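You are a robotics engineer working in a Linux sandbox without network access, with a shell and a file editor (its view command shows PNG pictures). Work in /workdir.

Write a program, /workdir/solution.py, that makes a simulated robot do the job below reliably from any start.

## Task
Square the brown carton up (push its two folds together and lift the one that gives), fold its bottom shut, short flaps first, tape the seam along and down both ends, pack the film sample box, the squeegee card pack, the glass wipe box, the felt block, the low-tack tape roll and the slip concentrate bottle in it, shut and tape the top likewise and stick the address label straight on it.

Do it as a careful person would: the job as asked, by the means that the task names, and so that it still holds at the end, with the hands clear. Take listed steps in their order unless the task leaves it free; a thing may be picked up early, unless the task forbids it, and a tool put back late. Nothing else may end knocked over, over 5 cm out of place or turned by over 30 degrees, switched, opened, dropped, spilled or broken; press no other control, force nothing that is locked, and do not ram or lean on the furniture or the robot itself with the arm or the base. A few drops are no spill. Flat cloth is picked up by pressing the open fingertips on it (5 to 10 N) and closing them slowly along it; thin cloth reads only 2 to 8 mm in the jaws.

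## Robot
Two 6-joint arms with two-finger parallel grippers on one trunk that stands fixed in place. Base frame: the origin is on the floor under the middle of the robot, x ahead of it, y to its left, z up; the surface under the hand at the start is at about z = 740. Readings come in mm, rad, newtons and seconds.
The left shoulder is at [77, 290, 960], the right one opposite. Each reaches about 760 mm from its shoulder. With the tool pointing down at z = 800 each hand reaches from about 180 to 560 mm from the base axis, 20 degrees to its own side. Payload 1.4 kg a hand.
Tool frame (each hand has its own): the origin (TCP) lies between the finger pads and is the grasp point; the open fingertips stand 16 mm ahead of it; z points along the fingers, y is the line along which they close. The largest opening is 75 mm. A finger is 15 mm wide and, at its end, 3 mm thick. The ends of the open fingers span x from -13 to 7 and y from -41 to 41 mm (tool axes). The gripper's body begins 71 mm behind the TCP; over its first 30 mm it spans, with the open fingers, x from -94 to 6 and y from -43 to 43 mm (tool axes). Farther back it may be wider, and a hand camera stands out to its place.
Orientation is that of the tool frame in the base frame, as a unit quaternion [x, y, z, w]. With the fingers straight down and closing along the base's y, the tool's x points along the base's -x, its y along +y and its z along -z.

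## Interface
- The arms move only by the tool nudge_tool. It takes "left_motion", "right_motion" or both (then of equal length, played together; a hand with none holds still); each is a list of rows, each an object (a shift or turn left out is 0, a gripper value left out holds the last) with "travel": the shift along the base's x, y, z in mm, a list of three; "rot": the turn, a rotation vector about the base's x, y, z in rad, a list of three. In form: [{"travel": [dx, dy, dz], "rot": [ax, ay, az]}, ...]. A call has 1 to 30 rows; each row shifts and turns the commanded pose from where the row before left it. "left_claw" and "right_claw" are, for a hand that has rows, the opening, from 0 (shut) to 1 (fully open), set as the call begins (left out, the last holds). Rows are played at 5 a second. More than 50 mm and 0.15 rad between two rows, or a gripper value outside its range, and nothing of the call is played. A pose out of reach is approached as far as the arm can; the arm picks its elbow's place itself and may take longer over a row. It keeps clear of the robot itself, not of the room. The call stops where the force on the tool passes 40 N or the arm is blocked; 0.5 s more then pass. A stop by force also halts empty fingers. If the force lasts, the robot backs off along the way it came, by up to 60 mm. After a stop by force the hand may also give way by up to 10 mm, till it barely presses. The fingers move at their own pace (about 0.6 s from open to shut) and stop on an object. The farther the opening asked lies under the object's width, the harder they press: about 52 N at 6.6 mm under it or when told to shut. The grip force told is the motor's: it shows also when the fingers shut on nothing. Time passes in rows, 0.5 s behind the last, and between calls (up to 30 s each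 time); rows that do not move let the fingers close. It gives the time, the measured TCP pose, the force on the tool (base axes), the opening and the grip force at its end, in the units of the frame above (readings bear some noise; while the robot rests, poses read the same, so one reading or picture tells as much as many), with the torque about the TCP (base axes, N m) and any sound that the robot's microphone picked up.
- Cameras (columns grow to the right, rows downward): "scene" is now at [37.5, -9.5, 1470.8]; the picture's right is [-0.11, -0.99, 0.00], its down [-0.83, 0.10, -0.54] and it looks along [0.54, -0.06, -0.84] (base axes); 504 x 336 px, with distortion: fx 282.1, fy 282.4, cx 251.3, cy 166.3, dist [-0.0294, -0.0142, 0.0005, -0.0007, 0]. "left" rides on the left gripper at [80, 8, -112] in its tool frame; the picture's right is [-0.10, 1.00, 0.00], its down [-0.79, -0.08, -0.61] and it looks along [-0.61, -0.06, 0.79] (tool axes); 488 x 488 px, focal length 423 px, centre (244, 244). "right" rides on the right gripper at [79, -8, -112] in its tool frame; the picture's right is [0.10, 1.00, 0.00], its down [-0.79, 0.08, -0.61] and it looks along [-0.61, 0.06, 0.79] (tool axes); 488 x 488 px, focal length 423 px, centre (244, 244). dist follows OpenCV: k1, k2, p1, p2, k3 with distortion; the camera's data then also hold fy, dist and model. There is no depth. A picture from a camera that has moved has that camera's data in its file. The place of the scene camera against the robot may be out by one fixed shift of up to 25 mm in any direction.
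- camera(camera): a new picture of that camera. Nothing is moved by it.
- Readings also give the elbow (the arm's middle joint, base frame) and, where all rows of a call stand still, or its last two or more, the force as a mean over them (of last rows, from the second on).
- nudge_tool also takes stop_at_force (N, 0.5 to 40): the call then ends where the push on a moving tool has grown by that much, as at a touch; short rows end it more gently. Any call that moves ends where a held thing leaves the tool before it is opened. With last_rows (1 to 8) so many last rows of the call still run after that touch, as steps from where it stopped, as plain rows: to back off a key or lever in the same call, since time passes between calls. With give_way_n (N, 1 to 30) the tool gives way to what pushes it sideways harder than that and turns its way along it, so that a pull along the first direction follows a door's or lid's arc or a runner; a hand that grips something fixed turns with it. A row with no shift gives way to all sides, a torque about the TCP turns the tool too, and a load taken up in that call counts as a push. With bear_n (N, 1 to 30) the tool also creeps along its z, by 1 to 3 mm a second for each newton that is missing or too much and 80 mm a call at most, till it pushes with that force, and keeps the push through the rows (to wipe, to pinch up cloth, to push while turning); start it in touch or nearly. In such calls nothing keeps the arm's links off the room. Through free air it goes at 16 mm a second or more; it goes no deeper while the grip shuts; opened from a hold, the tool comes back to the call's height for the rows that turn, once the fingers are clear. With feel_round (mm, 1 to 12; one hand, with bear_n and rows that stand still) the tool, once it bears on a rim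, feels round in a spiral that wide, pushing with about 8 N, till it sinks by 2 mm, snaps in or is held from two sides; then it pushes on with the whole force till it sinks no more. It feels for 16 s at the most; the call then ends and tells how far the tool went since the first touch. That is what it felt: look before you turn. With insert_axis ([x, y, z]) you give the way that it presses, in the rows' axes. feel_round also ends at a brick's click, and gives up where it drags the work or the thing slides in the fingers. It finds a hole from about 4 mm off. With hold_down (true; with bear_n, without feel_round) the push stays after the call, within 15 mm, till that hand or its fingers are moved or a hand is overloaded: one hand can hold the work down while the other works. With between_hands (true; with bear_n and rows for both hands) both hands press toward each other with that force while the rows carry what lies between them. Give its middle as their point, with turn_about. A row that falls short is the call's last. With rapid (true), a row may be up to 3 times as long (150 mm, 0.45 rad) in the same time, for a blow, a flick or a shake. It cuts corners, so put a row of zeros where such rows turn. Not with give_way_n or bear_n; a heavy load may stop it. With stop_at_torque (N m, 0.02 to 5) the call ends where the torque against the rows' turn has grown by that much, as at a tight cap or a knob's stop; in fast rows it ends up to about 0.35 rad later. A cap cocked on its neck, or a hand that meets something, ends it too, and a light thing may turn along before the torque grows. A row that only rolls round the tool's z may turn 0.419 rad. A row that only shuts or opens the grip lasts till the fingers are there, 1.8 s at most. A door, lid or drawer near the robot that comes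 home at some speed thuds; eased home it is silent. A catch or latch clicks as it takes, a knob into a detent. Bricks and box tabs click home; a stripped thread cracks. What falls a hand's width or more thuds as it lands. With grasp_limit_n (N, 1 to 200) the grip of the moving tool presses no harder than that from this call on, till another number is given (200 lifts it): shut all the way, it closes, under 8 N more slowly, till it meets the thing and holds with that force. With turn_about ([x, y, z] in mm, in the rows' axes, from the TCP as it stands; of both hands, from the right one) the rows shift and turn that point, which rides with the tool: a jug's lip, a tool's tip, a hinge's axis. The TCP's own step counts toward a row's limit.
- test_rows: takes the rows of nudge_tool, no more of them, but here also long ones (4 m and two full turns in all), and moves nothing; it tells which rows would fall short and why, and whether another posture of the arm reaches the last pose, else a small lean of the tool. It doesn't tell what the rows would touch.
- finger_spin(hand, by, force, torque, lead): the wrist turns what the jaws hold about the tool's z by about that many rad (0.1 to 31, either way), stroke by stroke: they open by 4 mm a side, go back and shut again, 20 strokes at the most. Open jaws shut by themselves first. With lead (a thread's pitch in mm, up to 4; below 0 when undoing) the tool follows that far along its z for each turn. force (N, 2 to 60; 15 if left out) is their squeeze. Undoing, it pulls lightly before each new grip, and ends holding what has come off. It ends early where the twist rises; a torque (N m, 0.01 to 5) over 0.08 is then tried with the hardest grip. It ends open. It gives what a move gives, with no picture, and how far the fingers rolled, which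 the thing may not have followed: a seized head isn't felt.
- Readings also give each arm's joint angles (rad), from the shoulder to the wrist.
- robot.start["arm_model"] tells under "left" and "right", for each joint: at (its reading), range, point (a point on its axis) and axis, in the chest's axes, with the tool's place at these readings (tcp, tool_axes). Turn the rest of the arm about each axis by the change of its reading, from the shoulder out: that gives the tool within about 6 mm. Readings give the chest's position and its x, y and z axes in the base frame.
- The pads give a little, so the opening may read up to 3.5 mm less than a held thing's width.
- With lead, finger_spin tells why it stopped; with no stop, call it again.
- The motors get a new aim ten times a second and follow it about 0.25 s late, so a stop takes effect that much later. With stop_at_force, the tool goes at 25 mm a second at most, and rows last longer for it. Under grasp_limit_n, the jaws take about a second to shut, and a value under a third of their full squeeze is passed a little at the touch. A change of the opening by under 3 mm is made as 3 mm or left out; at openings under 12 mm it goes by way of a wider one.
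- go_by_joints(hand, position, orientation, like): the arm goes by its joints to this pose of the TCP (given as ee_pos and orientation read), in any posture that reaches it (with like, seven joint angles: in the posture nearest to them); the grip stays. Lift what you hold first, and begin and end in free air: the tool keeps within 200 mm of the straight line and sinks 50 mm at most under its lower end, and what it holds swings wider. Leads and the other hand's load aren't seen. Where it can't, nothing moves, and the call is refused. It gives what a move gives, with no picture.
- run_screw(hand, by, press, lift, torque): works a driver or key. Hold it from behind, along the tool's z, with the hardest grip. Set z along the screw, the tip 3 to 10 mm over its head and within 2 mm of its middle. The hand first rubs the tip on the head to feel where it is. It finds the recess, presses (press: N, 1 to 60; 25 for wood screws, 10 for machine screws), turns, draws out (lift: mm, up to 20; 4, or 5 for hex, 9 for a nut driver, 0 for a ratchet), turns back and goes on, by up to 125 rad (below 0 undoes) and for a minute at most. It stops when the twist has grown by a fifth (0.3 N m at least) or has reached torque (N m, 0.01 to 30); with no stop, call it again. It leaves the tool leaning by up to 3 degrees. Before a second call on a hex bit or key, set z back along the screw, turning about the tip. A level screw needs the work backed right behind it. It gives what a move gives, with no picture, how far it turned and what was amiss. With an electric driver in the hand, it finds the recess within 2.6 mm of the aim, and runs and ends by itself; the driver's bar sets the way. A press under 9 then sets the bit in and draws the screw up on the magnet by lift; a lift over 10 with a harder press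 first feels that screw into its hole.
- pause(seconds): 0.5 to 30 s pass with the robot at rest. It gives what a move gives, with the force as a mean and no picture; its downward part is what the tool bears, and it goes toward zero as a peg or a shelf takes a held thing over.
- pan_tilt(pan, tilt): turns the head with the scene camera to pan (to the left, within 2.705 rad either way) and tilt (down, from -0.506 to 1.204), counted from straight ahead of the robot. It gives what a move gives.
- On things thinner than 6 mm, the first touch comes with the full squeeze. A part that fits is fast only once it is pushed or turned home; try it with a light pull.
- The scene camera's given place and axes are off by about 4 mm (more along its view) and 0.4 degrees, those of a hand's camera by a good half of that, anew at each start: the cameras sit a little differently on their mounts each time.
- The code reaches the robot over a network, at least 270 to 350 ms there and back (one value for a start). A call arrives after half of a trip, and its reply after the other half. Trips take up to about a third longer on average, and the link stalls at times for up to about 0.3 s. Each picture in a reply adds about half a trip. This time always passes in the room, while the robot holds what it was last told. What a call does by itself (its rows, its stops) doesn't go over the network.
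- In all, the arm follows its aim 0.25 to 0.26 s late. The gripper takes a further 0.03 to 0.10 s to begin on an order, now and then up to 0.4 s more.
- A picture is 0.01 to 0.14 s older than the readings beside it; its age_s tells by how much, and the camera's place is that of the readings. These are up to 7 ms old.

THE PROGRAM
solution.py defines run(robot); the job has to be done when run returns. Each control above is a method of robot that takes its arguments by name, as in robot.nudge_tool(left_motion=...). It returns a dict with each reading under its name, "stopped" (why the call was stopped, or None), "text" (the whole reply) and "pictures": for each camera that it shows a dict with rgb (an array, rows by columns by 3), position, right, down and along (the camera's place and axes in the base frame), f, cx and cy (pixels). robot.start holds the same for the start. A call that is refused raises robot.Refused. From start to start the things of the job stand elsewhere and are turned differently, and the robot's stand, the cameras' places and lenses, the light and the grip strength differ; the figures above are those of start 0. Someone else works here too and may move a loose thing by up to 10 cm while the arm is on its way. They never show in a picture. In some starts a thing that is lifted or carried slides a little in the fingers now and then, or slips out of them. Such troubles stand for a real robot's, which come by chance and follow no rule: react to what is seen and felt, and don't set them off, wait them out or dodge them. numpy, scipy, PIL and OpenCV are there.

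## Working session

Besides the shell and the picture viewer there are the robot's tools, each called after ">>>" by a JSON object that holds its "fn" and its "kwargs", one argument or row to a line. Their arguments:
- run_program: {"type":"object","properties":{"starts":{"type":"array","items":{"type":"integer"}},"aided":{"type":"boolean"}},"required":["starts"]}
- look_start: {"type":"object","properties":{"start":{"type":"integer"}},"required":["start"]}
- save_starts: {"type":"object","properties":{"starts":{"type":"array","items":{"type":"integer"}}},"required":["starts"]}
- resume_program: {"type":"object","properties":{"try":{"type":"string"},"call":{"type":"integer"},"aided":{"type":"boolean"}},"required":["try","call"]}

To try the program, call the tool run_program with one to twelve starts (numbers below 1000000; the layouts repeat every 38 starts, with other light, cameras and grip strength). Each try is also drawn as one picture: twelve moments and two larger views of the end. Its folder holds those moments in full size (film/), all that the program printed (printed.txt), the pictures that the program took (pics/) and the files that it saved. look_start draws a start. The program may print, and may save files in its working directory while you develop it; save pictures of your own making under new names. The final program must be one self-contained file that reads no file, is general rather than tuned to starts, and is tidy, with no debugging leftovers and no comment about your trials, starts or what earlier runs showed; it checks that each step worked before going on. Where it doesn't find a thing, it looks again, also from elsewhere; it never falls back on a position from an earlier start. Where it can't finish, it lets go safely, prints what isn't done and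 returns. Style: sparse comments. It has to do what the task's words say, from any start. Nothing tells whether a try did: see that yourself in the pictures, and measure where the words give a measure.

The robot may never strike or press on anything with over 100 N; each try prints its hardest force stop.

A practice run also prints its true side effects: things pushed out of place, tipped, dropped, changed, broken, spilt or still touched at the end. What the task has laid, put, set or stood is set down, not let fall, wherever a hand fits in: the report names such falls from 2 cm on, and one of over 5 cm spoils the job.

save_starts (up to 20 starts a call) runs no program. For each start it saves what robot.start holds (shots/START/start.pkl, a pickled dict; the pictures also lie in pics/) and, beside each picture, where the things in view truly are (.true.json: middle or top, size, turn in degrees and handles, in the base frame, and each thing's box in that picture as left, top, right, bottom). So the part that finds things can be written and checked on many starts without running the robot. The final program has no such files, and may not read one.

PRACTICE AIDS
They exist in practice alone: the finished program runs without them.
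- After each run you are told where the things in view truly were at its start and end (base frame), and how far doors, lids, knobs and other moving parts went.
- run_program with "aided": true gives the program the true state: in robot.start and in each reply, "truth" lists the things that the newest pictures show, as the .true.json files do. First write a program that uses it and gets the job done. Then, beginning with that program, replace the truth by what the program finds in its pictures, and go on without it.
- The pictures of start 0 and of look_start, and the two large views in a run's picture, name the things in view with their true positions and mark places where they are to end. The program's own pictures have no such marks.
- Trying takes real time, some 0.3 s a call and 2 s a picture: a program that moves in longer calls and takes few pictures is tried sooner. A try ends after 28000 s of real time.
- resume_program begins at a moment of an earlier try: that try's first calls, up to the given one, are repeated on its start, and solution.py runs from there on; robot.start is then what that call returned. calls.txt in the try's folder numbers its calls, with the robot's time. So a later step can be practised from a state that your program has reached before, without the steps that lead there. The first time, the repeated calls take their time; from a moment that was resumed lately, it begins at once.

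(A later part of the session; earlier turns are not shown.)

```bash
cd /workdir; cat src/geom.py src/room.py src/bot.py
```

```text
import collections
import contextlib
import itertools
import math
import re
import numpy as np
import cv2
from scipy import ndimage, optimize
from scipy.spatial.transform import Rotation

SIDES = ('left', 'right')
SIGN = {'left': 1.0, 'right': -1.0}
OTHER = {'left': 'right', 'right': 'left'}
TABLE = 740.0
EX, EY, EZ = np.eye(3)
rad, deg = math.radians, math.degrees


def vec(*a):
    return np.array(a, float)


def norm(v):
    return float(np.linalg.norm(v))


def unit(v):
    return np.asarray(v, float) / norm(v)


def wrap(a, period=2 * math.pi):
    return (a + period / 2) % period - period / 2


def heading_of(v):
    return math.atan2(v[1], v[0])


def rot(axis, angle):
    return Rotation.from_rotvec(unit(axis) * angle).as_matrix()


def rotvec(R):
    return Rotation.from_matrix(R[:3, :3]).as_rotvec()


def pose(p=(0, 0, 0), R=np.eye(3)):
    T = np.eye(4)
    T[:3, :3], T[:3, 3] = R, p
    return T


def inv(T):
    return pose(-T[:3, :3].T @ T[:3, 3], T[:3, :3].T)


def apply(T, p):
    return np.asarray(p, float) @ T[:3, :3].T + T[:3, 3]


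def shifted(T, d):
    return pose(T[:3, 3] + d, T[:3, :3])


def turned(T, axis, angle, about=None):
    about = T[:3, 3] if about is None else about
    R = rot(axis, angle)
    return pose(about + R @ (T[:3, 3] - about), R @ T[:3, :3])


def blend(A, B, t):
    w = rotvec(B[:3, :3] @ A[:3, :3].T)
    return pose(A[:3, 3] + t * (B[:3, 3] - A[:3, 3]), Rotation.from_rotvec(w * t).as_matrix() @ A[:3, :3])


def facing(z, x):
    """Tool axes with the fingers along z and the camera side towards x."""
    z = unit(z)
    x = unit(np.asarray(x, float) - z * np.dot(x, z))
    return np.column_stack([x, np.cross(z, x), z])


# ---------------------------------------------------------------- arm kinematics

UPPER, FORE, FORE_BEND, WRIST, TOOL = 264.0, 252.2, 0.2402, 73.9, vec(44.0, 0.0, 166.4)
LOW = vec(-2.583, -1.535, 0.035, -1.535, 0.035, -2.059)
HIGH = vec(3.019, 2.059, 3.054, 1.535, 3.106, 2.059)


def arm_points(side, q):
    """Shoulder, elbow, the two wrist points and the tool pose for six joint angles."""
    s = SIGN[side]
    r = vec(math.cos(q[0]), -s * math.sin(q[0]), 0)
    t = np.cross(EZ, r)

    def along(a):
        return r * math.sin(a) + EZ * math.cos(a)
    shoulder = vec(60, s * 300, 960) + 20 * r
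    elbow = shoulder + UPPER * along(q[1])
    wrist = elbow + FORE * along(q[1] + q[2] - FORE_BEND)
    a = q[1] + q[2] + q[3]
    palm = wrist + WRIST * along(a)
    yaw_axis = along(a - math.pi / 2)
    R = rot(yaw_axis, s * (q[4] - math.pi / 2)) @ np.column_stack([-yaw_axis, t, along(a)]) @ rot(EZ, -s * q[5])
    return shoulder, elbow, wrist, palm, pose(palm + R @ TOOL, R)


def solve_arm(side, T):
    """Joint angles for a tool pose and their least distance from a limit (negative: out of reach)."""
    s = SIGN[side]
    R = T[:3, :3]
    w = T[:3, 3] - R @ TOOL - vec(60, s * 300, 960)
    q0 = math.atan2(-s * w[1], w[0])
    r = vec(math.cos(q0), -s * math.sin(q0), 0)
    t = vec(-r[1], r[0], 0)
    z = R[:, 2]
    a = math.atan2(-(z @ r), -z[2]) + math.pi
    a = a - 2 * math.pi if a > 1.6 * math.pi else a
    q4 = math.pi / 2 + s * math.asin(np.clip(z @ t, -1, 1))
    u, v = w @ r - 20 - WRIST * math.sin(a), w[2] - WRIST * math.cos(a)
    c = (u * u + v * v - UPPER ** 2 - FORE ** 2) / (2 * UPPER * FORE)
    bend = math.acos(np.clip(c, -1, 1))
    q1 = math.atan2(u, v) - math.atan2(FORE * math.sin(bend), UPPER + FORE * math.cos(bend))
    q2 = bend + FORE_BEND
    x0 = r * math.cos(a) - EZ * math.sin(a)
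    q5 = -s * math.atan2(-(R[:, 1] @ x0), R[:, 0] @ x0)
    q = vec(q0, q1, q2, a - q1 - q2, q4, q5)
    margin = min((q - LOW).min(), (HIGH - q).min(), bend - 0.15 if c < 1 else 0.85 - c)
    return q, float(margin)


# ---------------------------------------------------------------- keeping clear

BODY = [(pose((-30, 0, 700)), vec(200, 410, 170)), (pose((0, 0, 1200)), vec(45, 45, 400))] + [(pose((70, y, 940)), vec(58, 58, 80)) for y in (300, -300)]
REACH = vec(450, 450, 350, 220, 190, 110)


def block(T, low, high):
    """A solid box given by two corners in the frame T."""
    low, high = np.asarray(low, float), np.asarray(high, float)
    return T @ pose((low + high) / 2), abs(high - low) / 2


def beads(solids, size):
    """Balls that fill the solids: rows of x, y, z, radius."""
    out = []
    for T, half in solids:
        n = np.maximum(1, np.round(2 * half / size)).astype(int)
        cells = np.stack(np.meshgrid(*[(2 * np.arange(k) + 1) / k - 1 for k in n]), -1).reshape(-1, 3) * half
        out += [np.c_[apply(T, cells), np.full(len(cells), 0.8 * norm(half / n))]]
    return np.concatenate(out)


def hand_balls(side, opening, fingers=True):
    w, c = opening / 2, 8 * SIGN[side]
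    balls = [(-44, 0, -135, 32), (-44, 0, -105, 33), (5, c, -122, 11), (30, c, -120, 11), (55, c, -118, 11), (86, c, -118, 19)]
    for s in (-1, 1):
        balls += [(x, 24 * s, -72, 25) for x in (-72, -44, -16)] + [(x, s * (w + 12), -52, 17) for x in (-72, -40, -8)]
        balls += [(-8, s * (w + 6), -27, 15), (-32, s * (w + 4), -31, 11), (-6, s * (w + 1), -6, 10), (0, s * w, 10, 6)] * fingers
    return np.array(balls, float)


def arm_balls(side, Q, tool):
    """Centres and radii of the balls that stand for an arm, for many postures at once."""
    s = SIGN[side]
    q = np.atleast_2d(Q).T[..., None]
    r = np.cos(q[0]) * EX - s * np.sin(q[0]) * EY
    t = s * np.sin(q[0]) * EX + np.cos(q[0]) * EY

    def along(a):
        return r * np.sin(a) + EZ * np.cos(a)
    shoulder = vec(60, s * 300, 960) + 20 * r
    elbow = shoulder + UPPER * along(q[1])
    knee = elbow + 60 * along(q[1] + q[2] - math.pi / 2)
    wrist = elbow + FORE * along(q[1] + q[2] - FORE_BEND)
    a, yaw, roll = q[1] + q[2] + q[3], s * (q[4] - math.pi / 2), -s * q[5]
    link, back = along(a), along(a - math.pi / 2)
    palm = wrist + WRIST * link
    across, z = t * np.cos(yaw) - link * np.sin(yaw), link * np.cos(yaw) + t * np.sin(yaw)
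    axes = np.stack([across * np.sin(roll) - back * np.cos(roll), across * np.cos(roll) + back * np.sin(roll), z], 1)
    links = [(shoulder + (elbow - shoulder) * k, 42) for k in (0.5, 0.75)] + [(elbow, 48), (knee, 42)]
    links += [(knee + (wrist - knee) * k, 33) for k in (0.2, 0.4, 0.6, 0.8, 1)]
    links += [((wrist + palm) / 2, 33), (palm, 35), (palm + 45 * back, 32), (palm + 72 * back, 33)]
    centres = np.concatenate([np.stack([p for p, _ in links], 1), palm[:, None] + (tool[:, :3] + TOOL) @ axes], 1)
    return centres, np.r_[[k for _, k in links], tool[:, 3]]


def distances(points, solids):
    """Distance of each point from the nearest solid (negative inside)."""
    best = np.full(points.shape[:-1], 1e3)
    for T, half in solids:
        d = abs((points - T[:3, 3]) @ T[:3, :3]) - half
        best = np.minimum(best, np.sqrt((np.maximum(d, 0) ** 2).sum(-1)) + np.minimum(d.max(-1), 0))
    return best


def ball_gaps(first, second):
    (a, ra), (b, rb) = first, second
    d = (a * a).sum(-1)[:, :, None] + (b * b).sum(-1)[:, None] - 2 * a @ b.transpose(0, 2, 1)
    return (np.sqrt(np.maximum(d, 0)) - ra[:, None] - rb).min((1, 2))


def line(a, b, step=18.0):
    return np.linspace(a, b, 2 + int(norm((b - a) * REACH) / step))


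def find_way(start, goal, free):
    """Joint-space corners of a path from start to goal on which free() holds, or None."""
    def joins(a, b):
        return free(line(a, b)).all()
    if joins(start, goal):
        return [start, goal]
    rng = np.random.default_rng(1)
    trees = [([start], [-1]), ([goal], [-1])]

    def grow(tree, target):
        nodes, parents = tree
        k = int(np.argmin((((np.array(nodes) - target) * REACH) ** 2).sum(1)))
        steps = line(nodes[k], target)[:40]
        good = int(np.argmin(np.r_[free(steps), False])) - 1
        if good < 1:
            return False
        for i in [*range(6, good, 6), good]:
            nodes.append(steps[i])
            parents.append(k)
            k = len(nodes) - 1
        return np.allclose(nodes[-1], target)

    def branch(tree):
        k, out = len(tree[0]) - 1, []
        while k >= 0:
            out.append(tree[0][k])
            k = tree[1][k]
        return out
    for n in range(900):
        spread = 0.3 + n / 400
        target = start + (goal - start) * rng.random() + rng.normal(size=6) * spread
        size = len(trees[n % 2][0])
        grow(trees[n % 2], np.clip(target, LOW + 0.1, HIGH - 0.1))
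        if len(trees[n % 2][0]) > size and grow(trees[1 - n % 2], trees[n % 2][0][-1]):
            path = branch(trees[0])[::-1] + branch(trees[1])[1:]
            break
    else:
        return None
    for _ in range(60):
        if len(path) < 3:
            break
        i, j = sorted(rng.choice(len(path) - 1, 2, replace=False))
        a, b = (path[k] + (path[k + 1] - path[k]) * rng.random() for k in (i, j))
        if joins(a, b):
            path = path[:i + 1] + [a, b] + path[j + 1:]
    k = 0
    while k + 2 < len(path):
        if joins(path[k], path[k + 2]):
            del path[k + 1]
        else:
            k += 1
    return path


# ---------------------------------------------------------------- motion

class Trouble(Exception):
    pass


TIP = vec(0, 0, 16)
STIFFNESS = vec(80, 80, 80, 10, 10, 10)
LAG = np.radians([0.25, 0.6, 0.55, 0.35, 0.5, 0.4])
PLAY = np.radians([0.16, 0.04, 0.02, 0.04, 0.04, 0.05])
FLEX = np.radians([0.0, -0.05, -0.03, -0.66, -0.95, -0.1])
# An arm's errors: joint zeros, extra flex of four joints, the shift and turn of its foot, and those of its camera.
SKEW_USUAL = np.r_[np.radians([0, 0.3, -0.15]), np.zeros(9), -1.7, 0, rad(-0.88), np.zeros(7)]
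SKEW_SPREAD = np.r_[np.radians([0.4, 0.4, 0.35, 2.6, 1.3, 2.4, 0.015, 0.04, 0.15, 0.2]),
                    8, 2.5, 2, np.radians([0.2, 0.35, 0.25]), 1.6, 1.3, 4.5, np.radians([0.15, 0.1, 0.15])]


def small(x):
    return pose(x[:3], Rotation.from_rotvec(x[3:6]).as_matrix())


def twist(T):
    return np.r_[T[:3, 3], rotvec(T)]


def joint_axes(side, q):
    s = SIGN[side]
    shoulder, elbow, wrist, palm, T = arm_points(side, q)
    t = vec(s * math.sin(q[0]), math.cos(q[0]), 0)
    axes = np.array([-s * EZ, t, t, t, s * unit(np.cross(palm - wrist, t)), -s * T[:3, 2]])
    return np.array([vec(60, s * 300, 960), shoulder, elbow, wrist, palm, palm]), axes, T


def torques(side, q, point, force):
    """Joint torques (N m) made by a force at a point."""
    origins, axes, _ = joint_axes(side, q)
    return (np.cross(point - origins, force) * axes).sum(1) / 1000


def own_weight(side, q):
    shoulder, elbow, wrist, palm, T = arm_points(side, q)
    origins, axes, _ = joint_axes(side, q)
    total = np.zeros(6)
    for count, mass, point in ((2, 1.2, (shoulder + elbow) / 2), (3, 1.0, (elbow + wrist) / 2), (4, 0.45, wrist),
                               (5, 0.4, palm), (6, 0.7, apply(T, (-38, 0, -95)))):
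        total[:count] += (np.cross(point - origins, -9.81e-3 * mass * EZ) * axes).sum(1)[:count]
    return total


class Arm:
    """One arm: what it was told, and how its true pose differs from its readings."""

    def __init__(self, side, reading):
        self.side = side
        self.skew = SKEW_USUAL
        self.sent = reading
        self.way = np.zeros(6)
        self.trim = np.zeros(6)
        self.load = (0.0, np.zeros(3))
        self.press, self.contact = np.zeros(3), TIP
        self.opening, self.holds = 75.0, np.zeros((0, 4))
        self.aim = self.true(reading)

    def balls(self, Q, opening=None, fingers=True):
        hand = hand_balls(self.side, self.opening if opening is None else opening, fingers)
        return arm_balls(self.side, Q, np.r_[hand, self.holds])

    def carried(self, q):
        """Joint torques from the thing in the hand and from the push that is asked for."""
        weight, centre = self.load
        if not weight and not self.press.any():
            return np.zeros(6)
        T = arm_points(self.side, q)[4]
        return torques(self.side, q, apply(T, centre), -weight * EZ) + torques(self.side, q, apply(T, self.contact), -self.press)

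    def bent(self, q, skew, way):
        flex = FLEX + np.r_[0, skew[6:10], 0]
        return skew[:6] - flex * (own_weight(self.side, q) + self.carried(q)) - PLAY * way

    def mount(self, skew):
        foot = pose((60, SIGN[self.side] * 300, 960))
        return foot @ small(skew[10:16]) @ inv(foot)

    def true(self, reading, skew=None, way=None):
        skew, way = self.skew if skew is None else skew, self.way if way is None else way
        q = solve_arm(self.side, reading)[0]
        bent = arm_points(self.side, q + self.bent(q, skew, way))[4]
        return self.mount(skew) @ bent @ inv(arm_points(self.side, q)[4]) @ reading

    def joints(self, T):
        """Motor angles that bring the tool truly to T, and their distance from the limits."""
        q, margin = solve_arm(self.side, inv(self.mount(self.skew)) @ T)
        reach = min(q[2] - FORE_BEND - 0.15, margin if q[2] <= FORE_BEND + 1e-6 else 9)
        q = q - self.bent(q, self.skew, self.way)
        return q, float(min((q - LOW).min(), (HIGH - q).min(), reach))

    def reached(self, q):
        return self.true(arm_points(self.side, q)[4])

    def order(self, T, press):
        """The pose to command next, with friction and load allowed for."""
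        step = self.joints(T)[0] - self.joints(self.aim)[0]
        self.way = np.clip(self.way + step / rad(0.15), -1, 1)
        self.trim = self.trim * np.exp(-abs(step) / 0.12)
        self.aim, self.press = T, press
        q = self.joints(T)[0]
        q = q + LAG * self.way + self.trim - np.clip(self.carried(q) / STIFFNESS, -0.43, 0.43)
        self.sent = arm_points(self.side, np.clip(q, LOW + 0.012, HIGH - 0.012))[4]
        return self.sent


class Bot:
    """Both arms, moved in true base coordinates."""

    def __init__(self, robot):
        self.robot = robot
        self.last = robot.start
        self.arm = {h: Arm(h, self.reading(h)) for h in SIDES}
        self.solids, self.shroud = {}, []
        self.heard = ''

    def reading(self, h):
        return pose(self.last[h + '_ee_pos'], Rotation.from_quat(self.last[h + '_orientation']).as_matrix())

    def at(self, h):
        return self.arm[h].true(self.reading(h))

    def aim(self, h):
        return self.arm[h].aim

    def width(self, h):
        return self.last[h + '_width']

    def error(self, h):
        return self.at(h)[:3, 3] - self.aim(h)[:3, 3]

    def push(self, h):
        """The outer force on the tool, from how far the joints stand off their aims."""
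        arm = self.arm[h]
        q = solve_arm(h, self.reading(h))[0]
        off = (q - solve_arm(h, arm.sent)[0] + LAG * arm.way) * STIFFNESS - arm.carried(q)
        point = apply(self.at(h), arm.contact)
        J = np.column_stack([torques(h, q, point, e) for e in np.eye(3)])
        noise = LAG * STIFFNESS
        return np.linalg.lstsq(J / noise[:, None], off / noise, rcond=None)[0] - arm.press

    def move(self, left=None, right=None, speed=180.0, spin=0.6, claw=None, rest=0, press=None, least=1, **options):
        """Play lists of poses, both hands in step; returns why it stopped early, or None."""
        paths = {h: [p] if isinstance(p, np.ndarray) else list(p) for h, p in zip(SIDES, (left, right)) if p is not None}
        for h in [*(claw or {}), *(press or {})]:
            paths.setdefault(h, [self.aim(h)])
        tracks = {h: [self.aim(h)] for h in paths}
        for k in range(max(len(p) for p in paths.values())):
            ends = {h: (tracks[h][-1], p[min(k, len(p) - 1)]) for h, p in paths.items()}
            n = max(max(norm(b[:3, 3] - a[:3, 3]) / speed, norm(rotvec(b @ inv(a))) / spin) for a, b in ends.values())
            n = max(1, math.ceil(5 * n - 1e-6), least)
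            for h, (a, b) in ends.items():
                tracks[h] += [blend(a, b, (i + 1) / n) for i in range(n)]
        for h, t in tracks.items():
            t += [t[-1]] * rest
            worst = min((self.arm[h].joints(T) for T in t), key=lambda a: a[1])
            if worst[1] < -0.01: print('  !! margin', h, round(worst[1], 2), [round(float(a), 2) for a in worst[0]]) #DEV
        count = len(next(iter(tracks.values()))) - 1
        chunk = math.ceil(count / math.ceil(count / 26))
        rise = np.minimum(np.arange(count + 1) / (count - rest), 1)[:, None]
        for h in tracks:
            now = self.arm[h].press
            tracks[h] = list(zip(tracks[h], now + rise * (np.asarray((press or {}).get(h, now)) - now)))
        for i in range(0, count, chunk):
            stop = self.play({h: t[i:i + chunk + 1] for h, t in tracks.items()}, claw or {}, options)
            if stop:
                return stop
        return None

    def play(self, tracks, claw, options):
        orders = {h: [self.arm[h].sent] + [self.arm[h].order(*step) for step in t[1:]] for h, t in tracks.items()}
        while len(next(iter(orders.values()))) > 1:
            fine = {h: o[:1] for h, o in orders.items()}
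            for k in range(len(next(iter(orders.values()))) - 1):
                n = max(max(norm(o[k + 1][:3, 3] - o[k][:3, 3]) / 49.5, norm(rotvec(o[k + 1] @ inv(o[k]))) / 0.149) for o in orders.values())
                n = max(1, math.ceil(n))
                for h, o in orders.items():
                    fine[h] += [blend(o[k], o[k + 1], (i + 1) / n) for i in range(n)]
            call = {h + '_motion': [{'travel': (B[:3, 3] - A[:3, 3]).tolist(), 'rot': rotvec(B @ inv(A)).tolist()}
                                    for A, B in zip(o[:30], o[1:31])] for h, o in fine.items()}
            call.update({h + '_claw': float(np.clip(w / 75.0, 0, 1)) for h, w in claw.items()})
            self.last = self.robot.nudge_tool(**call, **options)
            for h, w in claw.items():
                self.arm[h].opening = max(w, min(self.width(h), self.arm[h].opening))
            self.heard += ' '.join(re.findall(r'heard: ([^\n]*)', self.last['text']))
            self.log(tracks) #DEV
            stop = self.last['stopped'] or ('out of reach' if 'out of reach' in self.last['text'] else None)
            if not stop and any(norm(self.push(h)) > 18 + norm(self.last[h + '_contact_force']) for h in SIDES):
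                stop = 'the push gave way'
            if not stop:
                orders = {h: o[30:] for h, o in fine.items()}
            elif 'left the tool' in stop and not any(self.arm[h].load[0] for h in tracks):
                row = int(re.search(r'row (\d+)', stop)[1])
                orders = {h: [self.reading(h)] + o[min(row, len(o) - 1):] for h, o in fine.items()}
            else:
                for h in SIDES if re.search('blocked|gave way', stop) else tracks:
                    self.resync(h)
                return stop
        return None

    def pause(self, seconds):
        self.last = self.robot.pause(seconds=seconds)

    def resync(self, h):
        arm = self.arm[h]
        arm.sent, arm.way, arm.trim, arm.press = self.reading(h), np.zeros(6), np.zeros(6), np.zeros(3)
        arm.aim = self.at(h)

    def settle(self, *hands, within=1.5, tries=3):
        """In free air: trim the orders till the hands are where they were sent."""
        for _ in range(tries):
            off = [h for h in hands if norm(self.error(h)) > within]
            if not off:
                break
            for h in off:
                arm = self.arm[h]
                arm.trim = np.clip(arm.trim + 0.8 * (arm.joints(arm.aim)[0] - solve_arm(h, self.reading(h))[0]), -0.15, 0.15)
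            self.move(**{h: self.aim(h) for h in off})

    def posture(self, h, T=None):
        return solve_arm(h, self.aim(h) if T is None else T)[0]

    def gaps(self, h, Q, skip=(), other=None, opening=None, instead=None):
        """Least distance of an arm from the room and from the other arm, for each posture."""
        mine = centres, radii = self.arm[h].balls(Q, opening, 'fingers' not in skip)
        solids = [s for name, group in {**self.solids, **(instead or {})}.items() if name not in skip for s in group]
        gap = (distances(centres, solids) - radii).min(1)
        gap = np.minimum(gap, (distances(centres[:, 2:], BODY) - radii[2:]).min(1) - 5)
        gap = np.minimum(gap, ball_gaps((centres[:, :2], radii[:2]), (centres[:, 9:], radii[9:])))
        if 'table' not in skip:
            gap = np.minimum(gap, (centres[..., 2] - radii).min(1) - TABLE)
        if 'arm' not in skip:
            gap = np.minimum(gap, ball_gaps(mine, self.arm[OTHER[h]].balls(self.posture(OTHER[h]) if other is None else other)) - 5)
        return gap

    def merit(self, h, poses, enough=25.0, **how):
        """How well an arm can take these poses, in mm of clearance; negative where it cannot."""
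        solved = [self.arm[h].joints(T) for T in poses]
        slack = min(m for _, m in solved) - 0.03
        if slack < 0:
            return 100 * slack - 100
        return min(float(self.gaps(h, np.array([self.posture(h, T) for T in poses]), **how).min()), 200 * slack, enough)

    def travel(self, left=None, right=None, claw=None, clear=28.0, speed=240.0):
        """Go to poses through free air, round whatever is known to stand in the way."""
        goals = {h: T for h, T in zip(SIDES, (left, right)) if T is not None}
        claw = claw or {}
        ends = {h: (self.posture(h), self.posture(h, T)) for h, T in goals.items()}

        def test(h, other=None):
            opening = max(self.arm[h].opening, claw.get(h, 0))

            def room(Q):
                centres, radii = self.arm[h].balls(Q, opening)
                return np.array([self.gaps(h, Q, other=other, opening=opening), (distances(centres, self.shroud) - radii).min(1) + 15])
            (a, b), need = ends[h], room(np.array(ends[h])).T[..., None] - 1
            limit = min(0.12, *[(np.minimum(q - LOW, HIGH - q)).min() - 1e-3 for q in ends[h]])

            def free(Q):
                least = np.minimum(*[k + 0.2 * np.linalg.norm((Q - q) * REACH, axis=1) for k, q in zip(need, (a, b))])
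                inside = (np.minimum(Q - LOW, HIGH - Q).min(1) > limit) & (Q[:, 2] > min(0.5, a[2], b[2]) - 1e-3)
                return inside & (room(Q) > np.minimum(clear, least)).all(0)
            return free
        for order in [list(goals), list(goals)[::-1]][:len(goals)]:
            ways, other = {}, None
            for h in order:
                blocked = self.gaps(h, ends[h][1], skip=[*self.solids, 'table'], other=other)[0] < -3
                ways[h] = None if blocked else find_way(*ends[h], test(h, other))
                other = ends[h][1]
            if all(ways.values()):
                break
        else:
            raise Trouble('no free way for the %s arm' % ' and '.join(goals))
        paths = {h: self.rows_along(h, ways[h], goals[h], speed) for h in order}
        if len(paths) == 2:
            n = max(map(len, paths.values()))
            both = {h: p + p[-1:] * (n - len(p)) for h, p in paths.items()}
            gaps = ball_gaps(*[self.arm[h].balls(np.array([self.posture(h, T) for T in p])) for h, p in both.items()])
            if gaps.min() > min(50.0, gaps[0] - 1, gaps[-1] - 1):
                return self.move(**both, claw=claw, speed=245, spin=0.745)
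        for h, path in paths.items():
            stop = self.move(**{h: path}, claw={k: w for k, w in claw.items() if k == h}, speed=245, spin=0.745)
            if stop:
                return stop
        return None

    def rows_along(self, h, way, goal, speed):
        """Poses a row apart along a joint-space path, easing off at its corners."""
        poses = []
        for a, b in zip(way, way[1:]):
            Ts = [arm_points(h, q)[4] for q in np.linspace(a, b, 9)]
            n = 8 * max(max(norm(B[:3, 3] - A[:3, 3]), 300 * norm(rotvec(B @ inv(A)))) for A, B in zip(Ts, Ts[1:])) / (0.17 * speed)
            steps = np.linspace(0, 1, math.ceil(n + 1e-6) + 1)[1:]
            poses += [arm_points(h, a + (b - a) * t)[4] for t in steps]
        return poses[:-1] + [goal]
```

```bash
cd /workdir; cat src/shapes.py src/label.py src/plan.py src/job.py
```

```text
# ---------------------------------------------------------------- the things

LENGTH, WIDTH, FLAP, BOARD = 220.0, 150.0, 75.5, 3.5
RIM = {'front': 50.5, 'back': 50.5, 'left': 46.8, 'right': 46.8}
END = {'top': 1.0, 'bottom': -1.0}
SHORT, LONG = ('left', 'right'), ('front', 'back')


def wall_frames(B, shear):
    """For each wall its inner face's frame (x along it, y outward, z to the top) and its length."""
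    across = vec(-math.cos(shear), math.sin(shear), 0)
    out = {}
    for name, middle, along, size in (('front', across * WIDTH / 2, EX, LENGTH), ('back', -across * WIDTH / 2, -EX, LENGTH),
                                      ('left', -EX * LENGTH / 2, across, WIDTH), ('right', EX * LENGTH / 2, -across, WIDTH)):
        out[name] = B @ pose(middle, np.column_stack([along, np.cross(EZ, along), EZ])), size
    return out


def flap_frame(W, wall, end, angle):
    """A flap's frame at its crease: y outward, z to its free edge."""
    return W @ pose((0, 0, END[end] * RIM[wall]), rot(EY, 0 if end == 'top' else math.pi) @ rot(EX, angle))


class Carton:
    """Where the carton is (x to its right wall, z to its top), how square, and how its flaps stand."""

    def __init__(self, B, shear):
        self.pose, self.shear = B, shear
        self.flaps = {(wall, end): 0.0 for wall in RIM for end in END}

    def crease(self, wall, end, angle=0.0):
        return flap_frame(wall_frames(self.pose, self.shear)[wall][0], wall, end, angle)

    def flap(self, wall, end):
        half = LENGTH / 2 - 1.5 if wall in LONG else WIDTH / 2 - 3
        return block(self.crease(wall, end, self.flaps[wall, end]), (-half, 0, 0), (half, BOARD, FLAP))

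    def solids(self, but=()):
        walls = [block(W, (-size / 2, 0, -RIM[wall]), (size / 2, BOARD, RIM[wall]))
                 for wall, (W, size) in wall_frames(self.pose, self.shear).items()]
        return walls + [self.flap(*key) for key in self.flaps if key not in but]

    def prisms(self):
        return [cuboid(*solid) for solid in self.solids()]

    def moved(self, B, shear=None, flaps=()):
        other = Carton(B, self.shear if shear is None else shear)
        other.flaps = {**self.flaps, **dict(flaps)}
        return other

    def settled(self):
        """The carton as it would rest on the table."""
        corners = np.concatenate(corners_of(self.prisms()))
        return self.moved(shifted(self.pose, (TABLE - corners[:, 2].min()) * EZ))


FLAT_SHEAR = rad(2.2)
LYING = np.column_stack([EX, -EZ, EY])


def lying(x, y, yaw, shear=FLAT_SHEAR):
    return Carton(pose((x, y, TABLE + BOARD + WIDTH / 2 * math.sin(shear)), rot(EZ, yaw) @ LYING), shear)


def flat_carton(B):
    """The flat carton with the creases and slots of its upper side."""
    box = Carton(B, FLAT_SHEAR)
    walls = wall_frames(B, FLAT_SHEAR)
    lines = [Groove(walls[w][0], (5 - walls[w][1] / 2, BOARD, s * RIM[w]), (walls[w][1] / 2 - 5, BOARD, s * RIM[w])) for w in ('left', 'back') for s in (1, -1)]
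    lines += [Groove(walls['back'][0], (LENGTH / 2 + dx, BOARD, low), (LENGTH / 2 + dx, BOARD, high)) for dx, low, high in ((0.7, 56, 118), (0.7, -56, -118), (0, -42, 42))]
    return box.prisms() + lines


def level(x, y, yaw, z=TABLE):
    return pose((x, y, z), rot(EZ, yaw))


def place_of(T):
    return vec(T[0, 3], T[1, 3], heading_of(T[:3, 0]))


# ---------------------------------------------------------------- labelling

LABEL, LABEL_LEVEL, BITE = vec(114, 76), TABLE + 75.5, 15.0


def label_grip(pitch, roll):
    """The tool in the label's frame (x from its free end to its rear), fingers above and below it."""
    return pointed((BITE - LABEL[0] / 2, 0, 0), leaning(0, rad(90 - pitch), rad(roll)))


class Labelling:
    def label_lies(self, L):
        self.label = L
        self.bot.solids['feeder'] = [block(L, (-33, -60, -75), (85, 60, 0))]

    def find_label(self):
        before = place_of(self.label)
        x = self.confirm('right', lambda x: label_shape(level(*x, LABEL_LEVEL)), paper, before, (5, 5, 0.04))
        if x is not None:
            self.label_lies(level(*x, LABEL_LEVEL))
        return x is not None and norm((x - before) * (1, 1, 100)) < 12

    def label_spots(self):
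        S = self.seam('top')
        return [S @ pose((0, side * 29, 0), rot(EZ, turn)) for side in (1, -1) for turn in (0, math.pi)]

    def take_label(self):
        b = self.bot

        def options():
            for pitch, roll, goal in itertools.product((10, 20, 30), (90, -90), self.label_spots()):
                T, laid = self.label @ label_grip(pitch, roll), shifted(goal @ label_grip(35, roll), 3 * EZ)
                score = min(b.merit('right', [T, T @ pose((0, 0, -45)), shifted(T, 50 * EZ)], skip=['arm', 'fingers'], opening=24),
                            b.merit('right', [laid, laid @ pose((0, 0, -40)), shifted(laid, 50 * EZ)], skip=['arm', 'fingers'], opening=0) + 10)
                yield score - 0.2 * pitch, pitch, roll, goal
        pitch, roll, goal = self.choose(options(), 'take the label', -8)
        grip = label_grip(pitch, roll)
        self.alone('right', self.label @ grip @ pose((0, 0, -45)), claw={'right': 24})
        b.settle('right')
        if not self.find_label():
            return None
        T = self.label @ grip
        b.move(right=shifted(T, -22 * self.label[:3, 0]), speed=50)
        b.settle('right')
        b.move(right=T, speed=40)
        self.shot('at') #DEV
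        b.move(claw={'right': 0}, rest=4)
        self.shot('shut') #DEV
        for back, up in ((3, 12), (12, 30), (30, 50), (60, 60)):
            b.move(right=shifted(T, up * EZ - back * self.label[:3, 0]), speed=25)
            self.shot('pull') #DEV
        return roll, goal

    def stick_label(self, roll, goal):
        b, along = self.bot, goal[:3, 0]

        def lowered(height):
            return shifted(goal @ label_grip(32, roll), (height + 3) * EZ + 0.56 * height ** 2 / (LABEL[0] - BITE) * along)
        self.alone('right', lowered(75))
        b.settle('right')
        b.move(right=[lowered(z) for z in (52, 35, 20, 8, 3)], speed=25, rest=3)
        b.move(right=lowered(6), claw={'right': 12}, rest=4)
        b.move(right=shifted(lowered(6), -32 * along), speed=20)
        b.move(right=shifted(lowered(6), 45 * EZ - 45 * along), speed=80)

    def dab_label(self, L):
        b = self.bot

        def options():
            for h, veer, lean, roll in itertools.product(SIDES, (0, 180), (10, 25, 40), (180, 0)):
                R = leaning(rad(veer), rad(lean), rad(roll))
                poses = [L @ pointed((x, 0, z), R) for x in (-50, 50) for z in (0, 35)]
                yield b.merit(h, poses, skip=['arm', 'fingers'], opening=38) - 0.1 * lean, h, veer, lean, R
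        h, _, _, R = self.choose(options(), 'press the label on')
        self.alone(h, L @ pointed((50, 0, 35), R), claw={h: 38})
        for x in np.linspace(50, -50, 8):
            b.move(**{h: L @ pointed((x, 0, 12), R)}, press={h: np.zeros(3)}, speed=60, least=2)
            b.move(**{h: L @ pointed((x, 0, 0), R)}, press={h: -7 * EZ}, least=3, rest=1)
            b.move(**{h: L @ pointed((x, 0, 12), R)}, press={h: np.zeros(3)}, least=2)
        b.move(**{h: L @ pointed((-50, 0, 45), R)})


# ---------------------------------------------------------------- laying out the work

def standing(x, y, yaw, end):
    """The square carton on the table with one end up; with the top up its bottom is shut."""
    box = Carton(level(x, y, yaw) @ pose(R=rot(EY, math.pi * (end == 'bottom'))), math.pi / 2)
    box.flaps.update({(wall, 'bottom'): math.pi / 2 * (end == 'top') for wall in RIM})
    return box.settled()


def lazy_best(rough, exact):
    """The best of (bound, item) options by a costly score that never exceeds the bound."""
    best = (-1e3, None)
    for bound, item in sorted(rough, key=lambda o: -o[0])[:60]:
        if bound > best[0]:
            best = max(best, (exact(bound, item), item), key=lambda o: o[0])
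    return best


class Planning:
    @contextlib.contextmanager
    def supposing(self, box, without=(), gun=False):
        """Plan as if the carton stood elsewhere and the named things were gone, or the gun in the hand."""
        b, arm = self.bot, self.bot.arm['right']
        kept = self.box, b.solids, arm.holds
        self.box, arm.holds = box, gun_balls(WORK_GRIP) if gun else arm.holds
        b.solids = {**{name: group for name, group in b.solids.items() if name not in without}, 'carton': box.solids()}
        try:
            yield
        finally:
            self.box, b.solids, arm.holds = kept

    def on_table(self, points):
        return min((points[:, :2] - np.maximum(self.bounds[0], (200, -900))).min(), (self.bounds[1] - points[:, :2]).min()) - 10

    def standing_room(self, box, overhang):
        points = beads(box.solids(), 50)[:, :3]
        fixed = [solid for name in ('poster', 'feeder') for solid in self.bot.solids.get(name, [])]
        return min(distances(points, fixed).min() - 25, self.on_table(points) + overhang, 25)

    def choose_spots(self):
        """Choose where the carton is to stand for folding and taping, and where for packing."""
        b, loose = self.bot, ['gun'] + [good.name for good in self.goods]

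        def taping(spot, thorough):
            scores = []
            for end in END:
                with self.supposing(standing(*spot, end), loose, gun=True):
                    S = self.seam(end)
                    scores += [b.merit('right', self.tape_path(S), skip=['arm', 'carton'], opening=22), self.standing_room(self.box, 40)]
                    if thorough:
                        scores += [max(o[0] for o in self.side_hold(S)) + 8, b.merit('left', [self.seam_hold(S, 80)], skip=['arm', 'carton'])]
            return min(*scores, 18) - 0.07 * norm((spot - (425, -85, rad(138))) * (1, 1, 250))
        spots = [vec(x, y, rad(a)) for x in range(405, 526, 20) for y in range(-145, 0, 20) for a in (126, 132, 138, 144)]
        self.tape_spot, = self.choose([lazy_best([(taping(spot, False), spot) for spot in spots], lambda _, spot: taping(spot, True))], 'tape the carton here', -10)

        def packing():
            for bearing in np.radians(range(-44, -14, 3)):
                spot = vec(60 + 413 * math.cos(bearing), 300 + 413 * math.sin(bearing), bearing + math.pi)
                yield self.standing_room(standing(*spot, 'top'), 75) - 0.3 * abs(deg(bearing) + 39), spot
        self.pack_spot, = self.choose(packing(), 'pack the carton here', -15)
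        self.flat_goal = self.flat_spot(loose[1:])
        print('   spots', self.flat_goal * (1, 1, 57.3), self.tape_spot * (1, 1, 57.3), self.pack_spot * (1, 1, 57.3)) #DEV

    def work_zone(self):
        """Balls that fill the room which the carton and the hands have yet to sweep."""
        boxes, stations, balls = [standing(*self.pack_spot, 'top')], [self.tape_spot], []
        if self.box.shear < rad(70):
            here, F = place_of(self.box.pose), self.ground(lying(*self.flat_goal).pose)
            boxes += [lying(*(here + t * self.flat_change(self.flat_goal))) for t in np.linspace(0, 1, 5)] + [lying_on(F, a) for a in (90, 140)]
            stations.append(F[:3, 3])
            for h, T in (('left', prop(8, 25)), ('left', prop(8, 40)), ('left', shifted(prop(8, 40), (-35, 0, 12))), ('right', raiser(16, 2))):
                hand = hand_balls(h, 0)
                balls.append(np.c_[apply(F @ T, hand[:, :3]), hand[:, 3]])
        if 'top' not in self.done and self.upper_end() != 'top':
            boxes += [standing(*(self.tape_spot + t * (self.pack_spot - self.tape_spot)), 'top') for t in (0.3, 0.6)]
            balls.append([(*spot[:2], TABLE + 50, 160) for spot in np.linspace(stations[0], stations[-1], 4)])
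        return np.concatenate(balls + [beads(box.solids(), 30) for box in boxes])

    def off_work(self, solids):
        return (distances(self.zone[:, :3], solids) - self.zone[:, 3]).min() - 12

    def clear_table(self):
        """Move those goods aside that lie in the carton's way, or that the left hand could not get at later."""
        given_up = collections.Counter()
        for _ in range(20):
            self.zone, amiss = self.work_zone(), []
            for good in self.goods:
                others = [other.name for other in self.goods if other is not good]
                with self.supposing(standing(*self.pack_spot, 'top'), others):
                    remote = self.any_grip(good)[0] < -6
                if given_up[good.name] < 3 and (remote or self.off_work([good.solid()]) < 0):
                    amiss.append((min(self.any_grip(good)[0], 0) + 0.02 * good.pose[1, 3] - 100 * given_up[good.name], good))
            if not amiss:
                return
            good = max(amiss, key=lambda o: o[0])[1]
            print('   clearing', good.name, good.pose[:2, 3]) #DEV
            try:
                self.shift_good(good)
            except Trouble as why:
                print('   clearing failed:', why) #DEV
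                given_up[good.name] += 1


# ---------------------------------------------------------------- the job

class Job(Looking, Planning, Squaring, Folding, Taping, Turning, Packing, Labelling):
    def __init__(self, robot):
        self.bot = Bot(robot)
        self.scene_error = np.zeros(6)
        self.goods = all_goods()
        self.box = self.gun = self.gun_home = self.label = self.bounds = None
        self.taped, self.done, self.tried = set(), [], collections.Counter()

    def retire(self):
        b = self.bot
        away = {h: self.aside(h) for h in SIDES if norm(b.aim(h)[:3, 3] - self.aside(h)[:3, 3]) > 40}
        if away:
            self.together(**away)

    def stirred(self):
        """Look whether the carton still is where it was."""
        before = self.box.pose
        if self.survey():
            return abs(twist(inv(before) @ self.box.pose) * (1, 1, 1, 150, 150, 150)).max() > 6
        self.take_stock()
        return True

    def begin(self):
        b = self.bot
        b.solids['unknown'] = [block(np.eye(4), (200, -800, 700), (900, 800, 815))]
        b.solids['poster'] = [block(np.eye(4), (600, -450, TABLE), (950, 450, 1010))]
        b.last = b.robot.pan_tilt(pan=0.0, tilt=1.0)
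        b.travel(left=self.aside('left'), right=self.aside('right'), claw={'left': 75, 'right': 75})
        view = self.look('scene')
        self.bounds = table_bounds(view)
        b.solids['poster'] = spot_poster(view, self.bounds) or b.solids['poster']
        self.find_flat()
        self.calibrate()
        del b.solids['unknown']
        self.take_stock()

    def upper_end(self):
        return next((end for end in END if END[end] * self.box.pose[2, 2] > 0.7), None)

    def square_up(self):
        for _ in range(10):
            shear = deg(self.box.shear)
            if shear > 79:
                return
            if shear > 32:
                self.set_square(140)
                continue
            goal = self.flat_spot()
            if shear < 10 and norm(self.flat_change(goal) * (1, 1, 150)) > 20:
                self.slide_flat(goal)
            else:
                self.open_flat()
        raise Trouble('the carton does not stay square')

    def set_up(self, end, spot):
        """Get the carton to stand on a spot with one end up."""
        for _ in range(8):
            if self.upper_end() == end:
                return
            if self.upper_end():
                self.lay_down()
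            else:
                offsets = [vec(0, 0, 0), vec(0, 0, -0.14), vec(-20, 0, 0), vec(15, -15, -0.14)]
                self.stand_up(end, [(0.25 * norm(d * (1, 1, 150)), standing(*(spot + d + (0, 0, half)), end).pose) for d in offsets for half in (0, math.pi)])
        raise Trouble('could not stand the carton up')

    def bring(self, spot, within=20):
        for _ in range(4):
            change = spot - place_of(self.box.pose)
            change[2] = wrap(change[2], math.pi)
            if norm(change * (1, 1, 200)) < within:
                return
            self.move_box(shifted(turned(self.box.pose, EZ, change[2]), (*change[:2], 0)))

    def shut(self, end):
        """Fold the short flaps, then the long ones, so far that they stay in that order."""
        box = self.box
        for _ in range(14):
            self.inspect()
            self.ck('shut ' + end) #DEV
            angle = {wall: deg(box.flaps[wall, end]) for wall in RIM}
            braced = self.taped or max(angle[wall] for wall in SHORT) > 35
            self.bring(self.tape_spot, 35 if braced else 90)
            near, far = sorted(SHORT, key=lambda w: -box.crease(w, end)[1, 3])
            first, second = sorted(LONG, key=lambda w: box.crease(w, end)[0, 3])
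            if min(angle[first], angle[second]) > 35:
                return
            if angle[first] < 35 and angle[far] < 35:
                self.fold_short(far, end, 2)
            elif angle[first] < 35 and angle[far] < 72:
                self.break_crease(far, end, 30 if end == 'top' else 36, 22, 15)
            elif angle[first] < 35 and angle[near] < 35:
                self.fold_short(near, end, 5)
            else:
                self.fold_long(end, near, first, second)
        raise Trouble('the %s flaps do not stay folded' % end)

    def seal(self, end):
        self.take_gun()
        self.ck('gun ' + end) #DEV
        self.tape(end)

    def put_label(self):
        for _ in range(4):
            held = self.take_label()
            if held:
                self.stick_label(*held)
                self.dab_label(held[1])
                return
        raise Trouble('could not take the label')

    def steps(self):
        yield 'look round', self.begin
        yield 'plan the work', self.choose_spots
        yield 'make room', self.clear_table
        yield 'square the carton up', self.square_up
        yield 'stand it bottom up', lambda: self.set_up('bottom', self.tape_spot)
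        yield 'fold the bottom', lambda: self.shut('bottom')
        yield 'tape the bottom', lambda: self.seal('bottom')
        yield 'turn it over', lambda: self.set_up('top', self.pack_spot)
        for good in self.goods:
            yield good.name, lambda good=good: self.pack(good)
        yield 'move it to be taped', lambda: self.bring(self.tape_spot)
        yield 'fold the top', lambda: self.shut('top')
        yield 'tape the top', lambda: self.seal('top')
        yield 'put the tape gun back', self.return_gun
        yield 'address label', self.put_label
        yield 'clear the hands', self.retire

    def work(self, until=None):
        for name, step in self.steps():
            if name not in self.done:
                step()
                self.done.append(name)
                self.tried.clear()
                self.ck(name) #DEV
            if name == until: return #DEV
```

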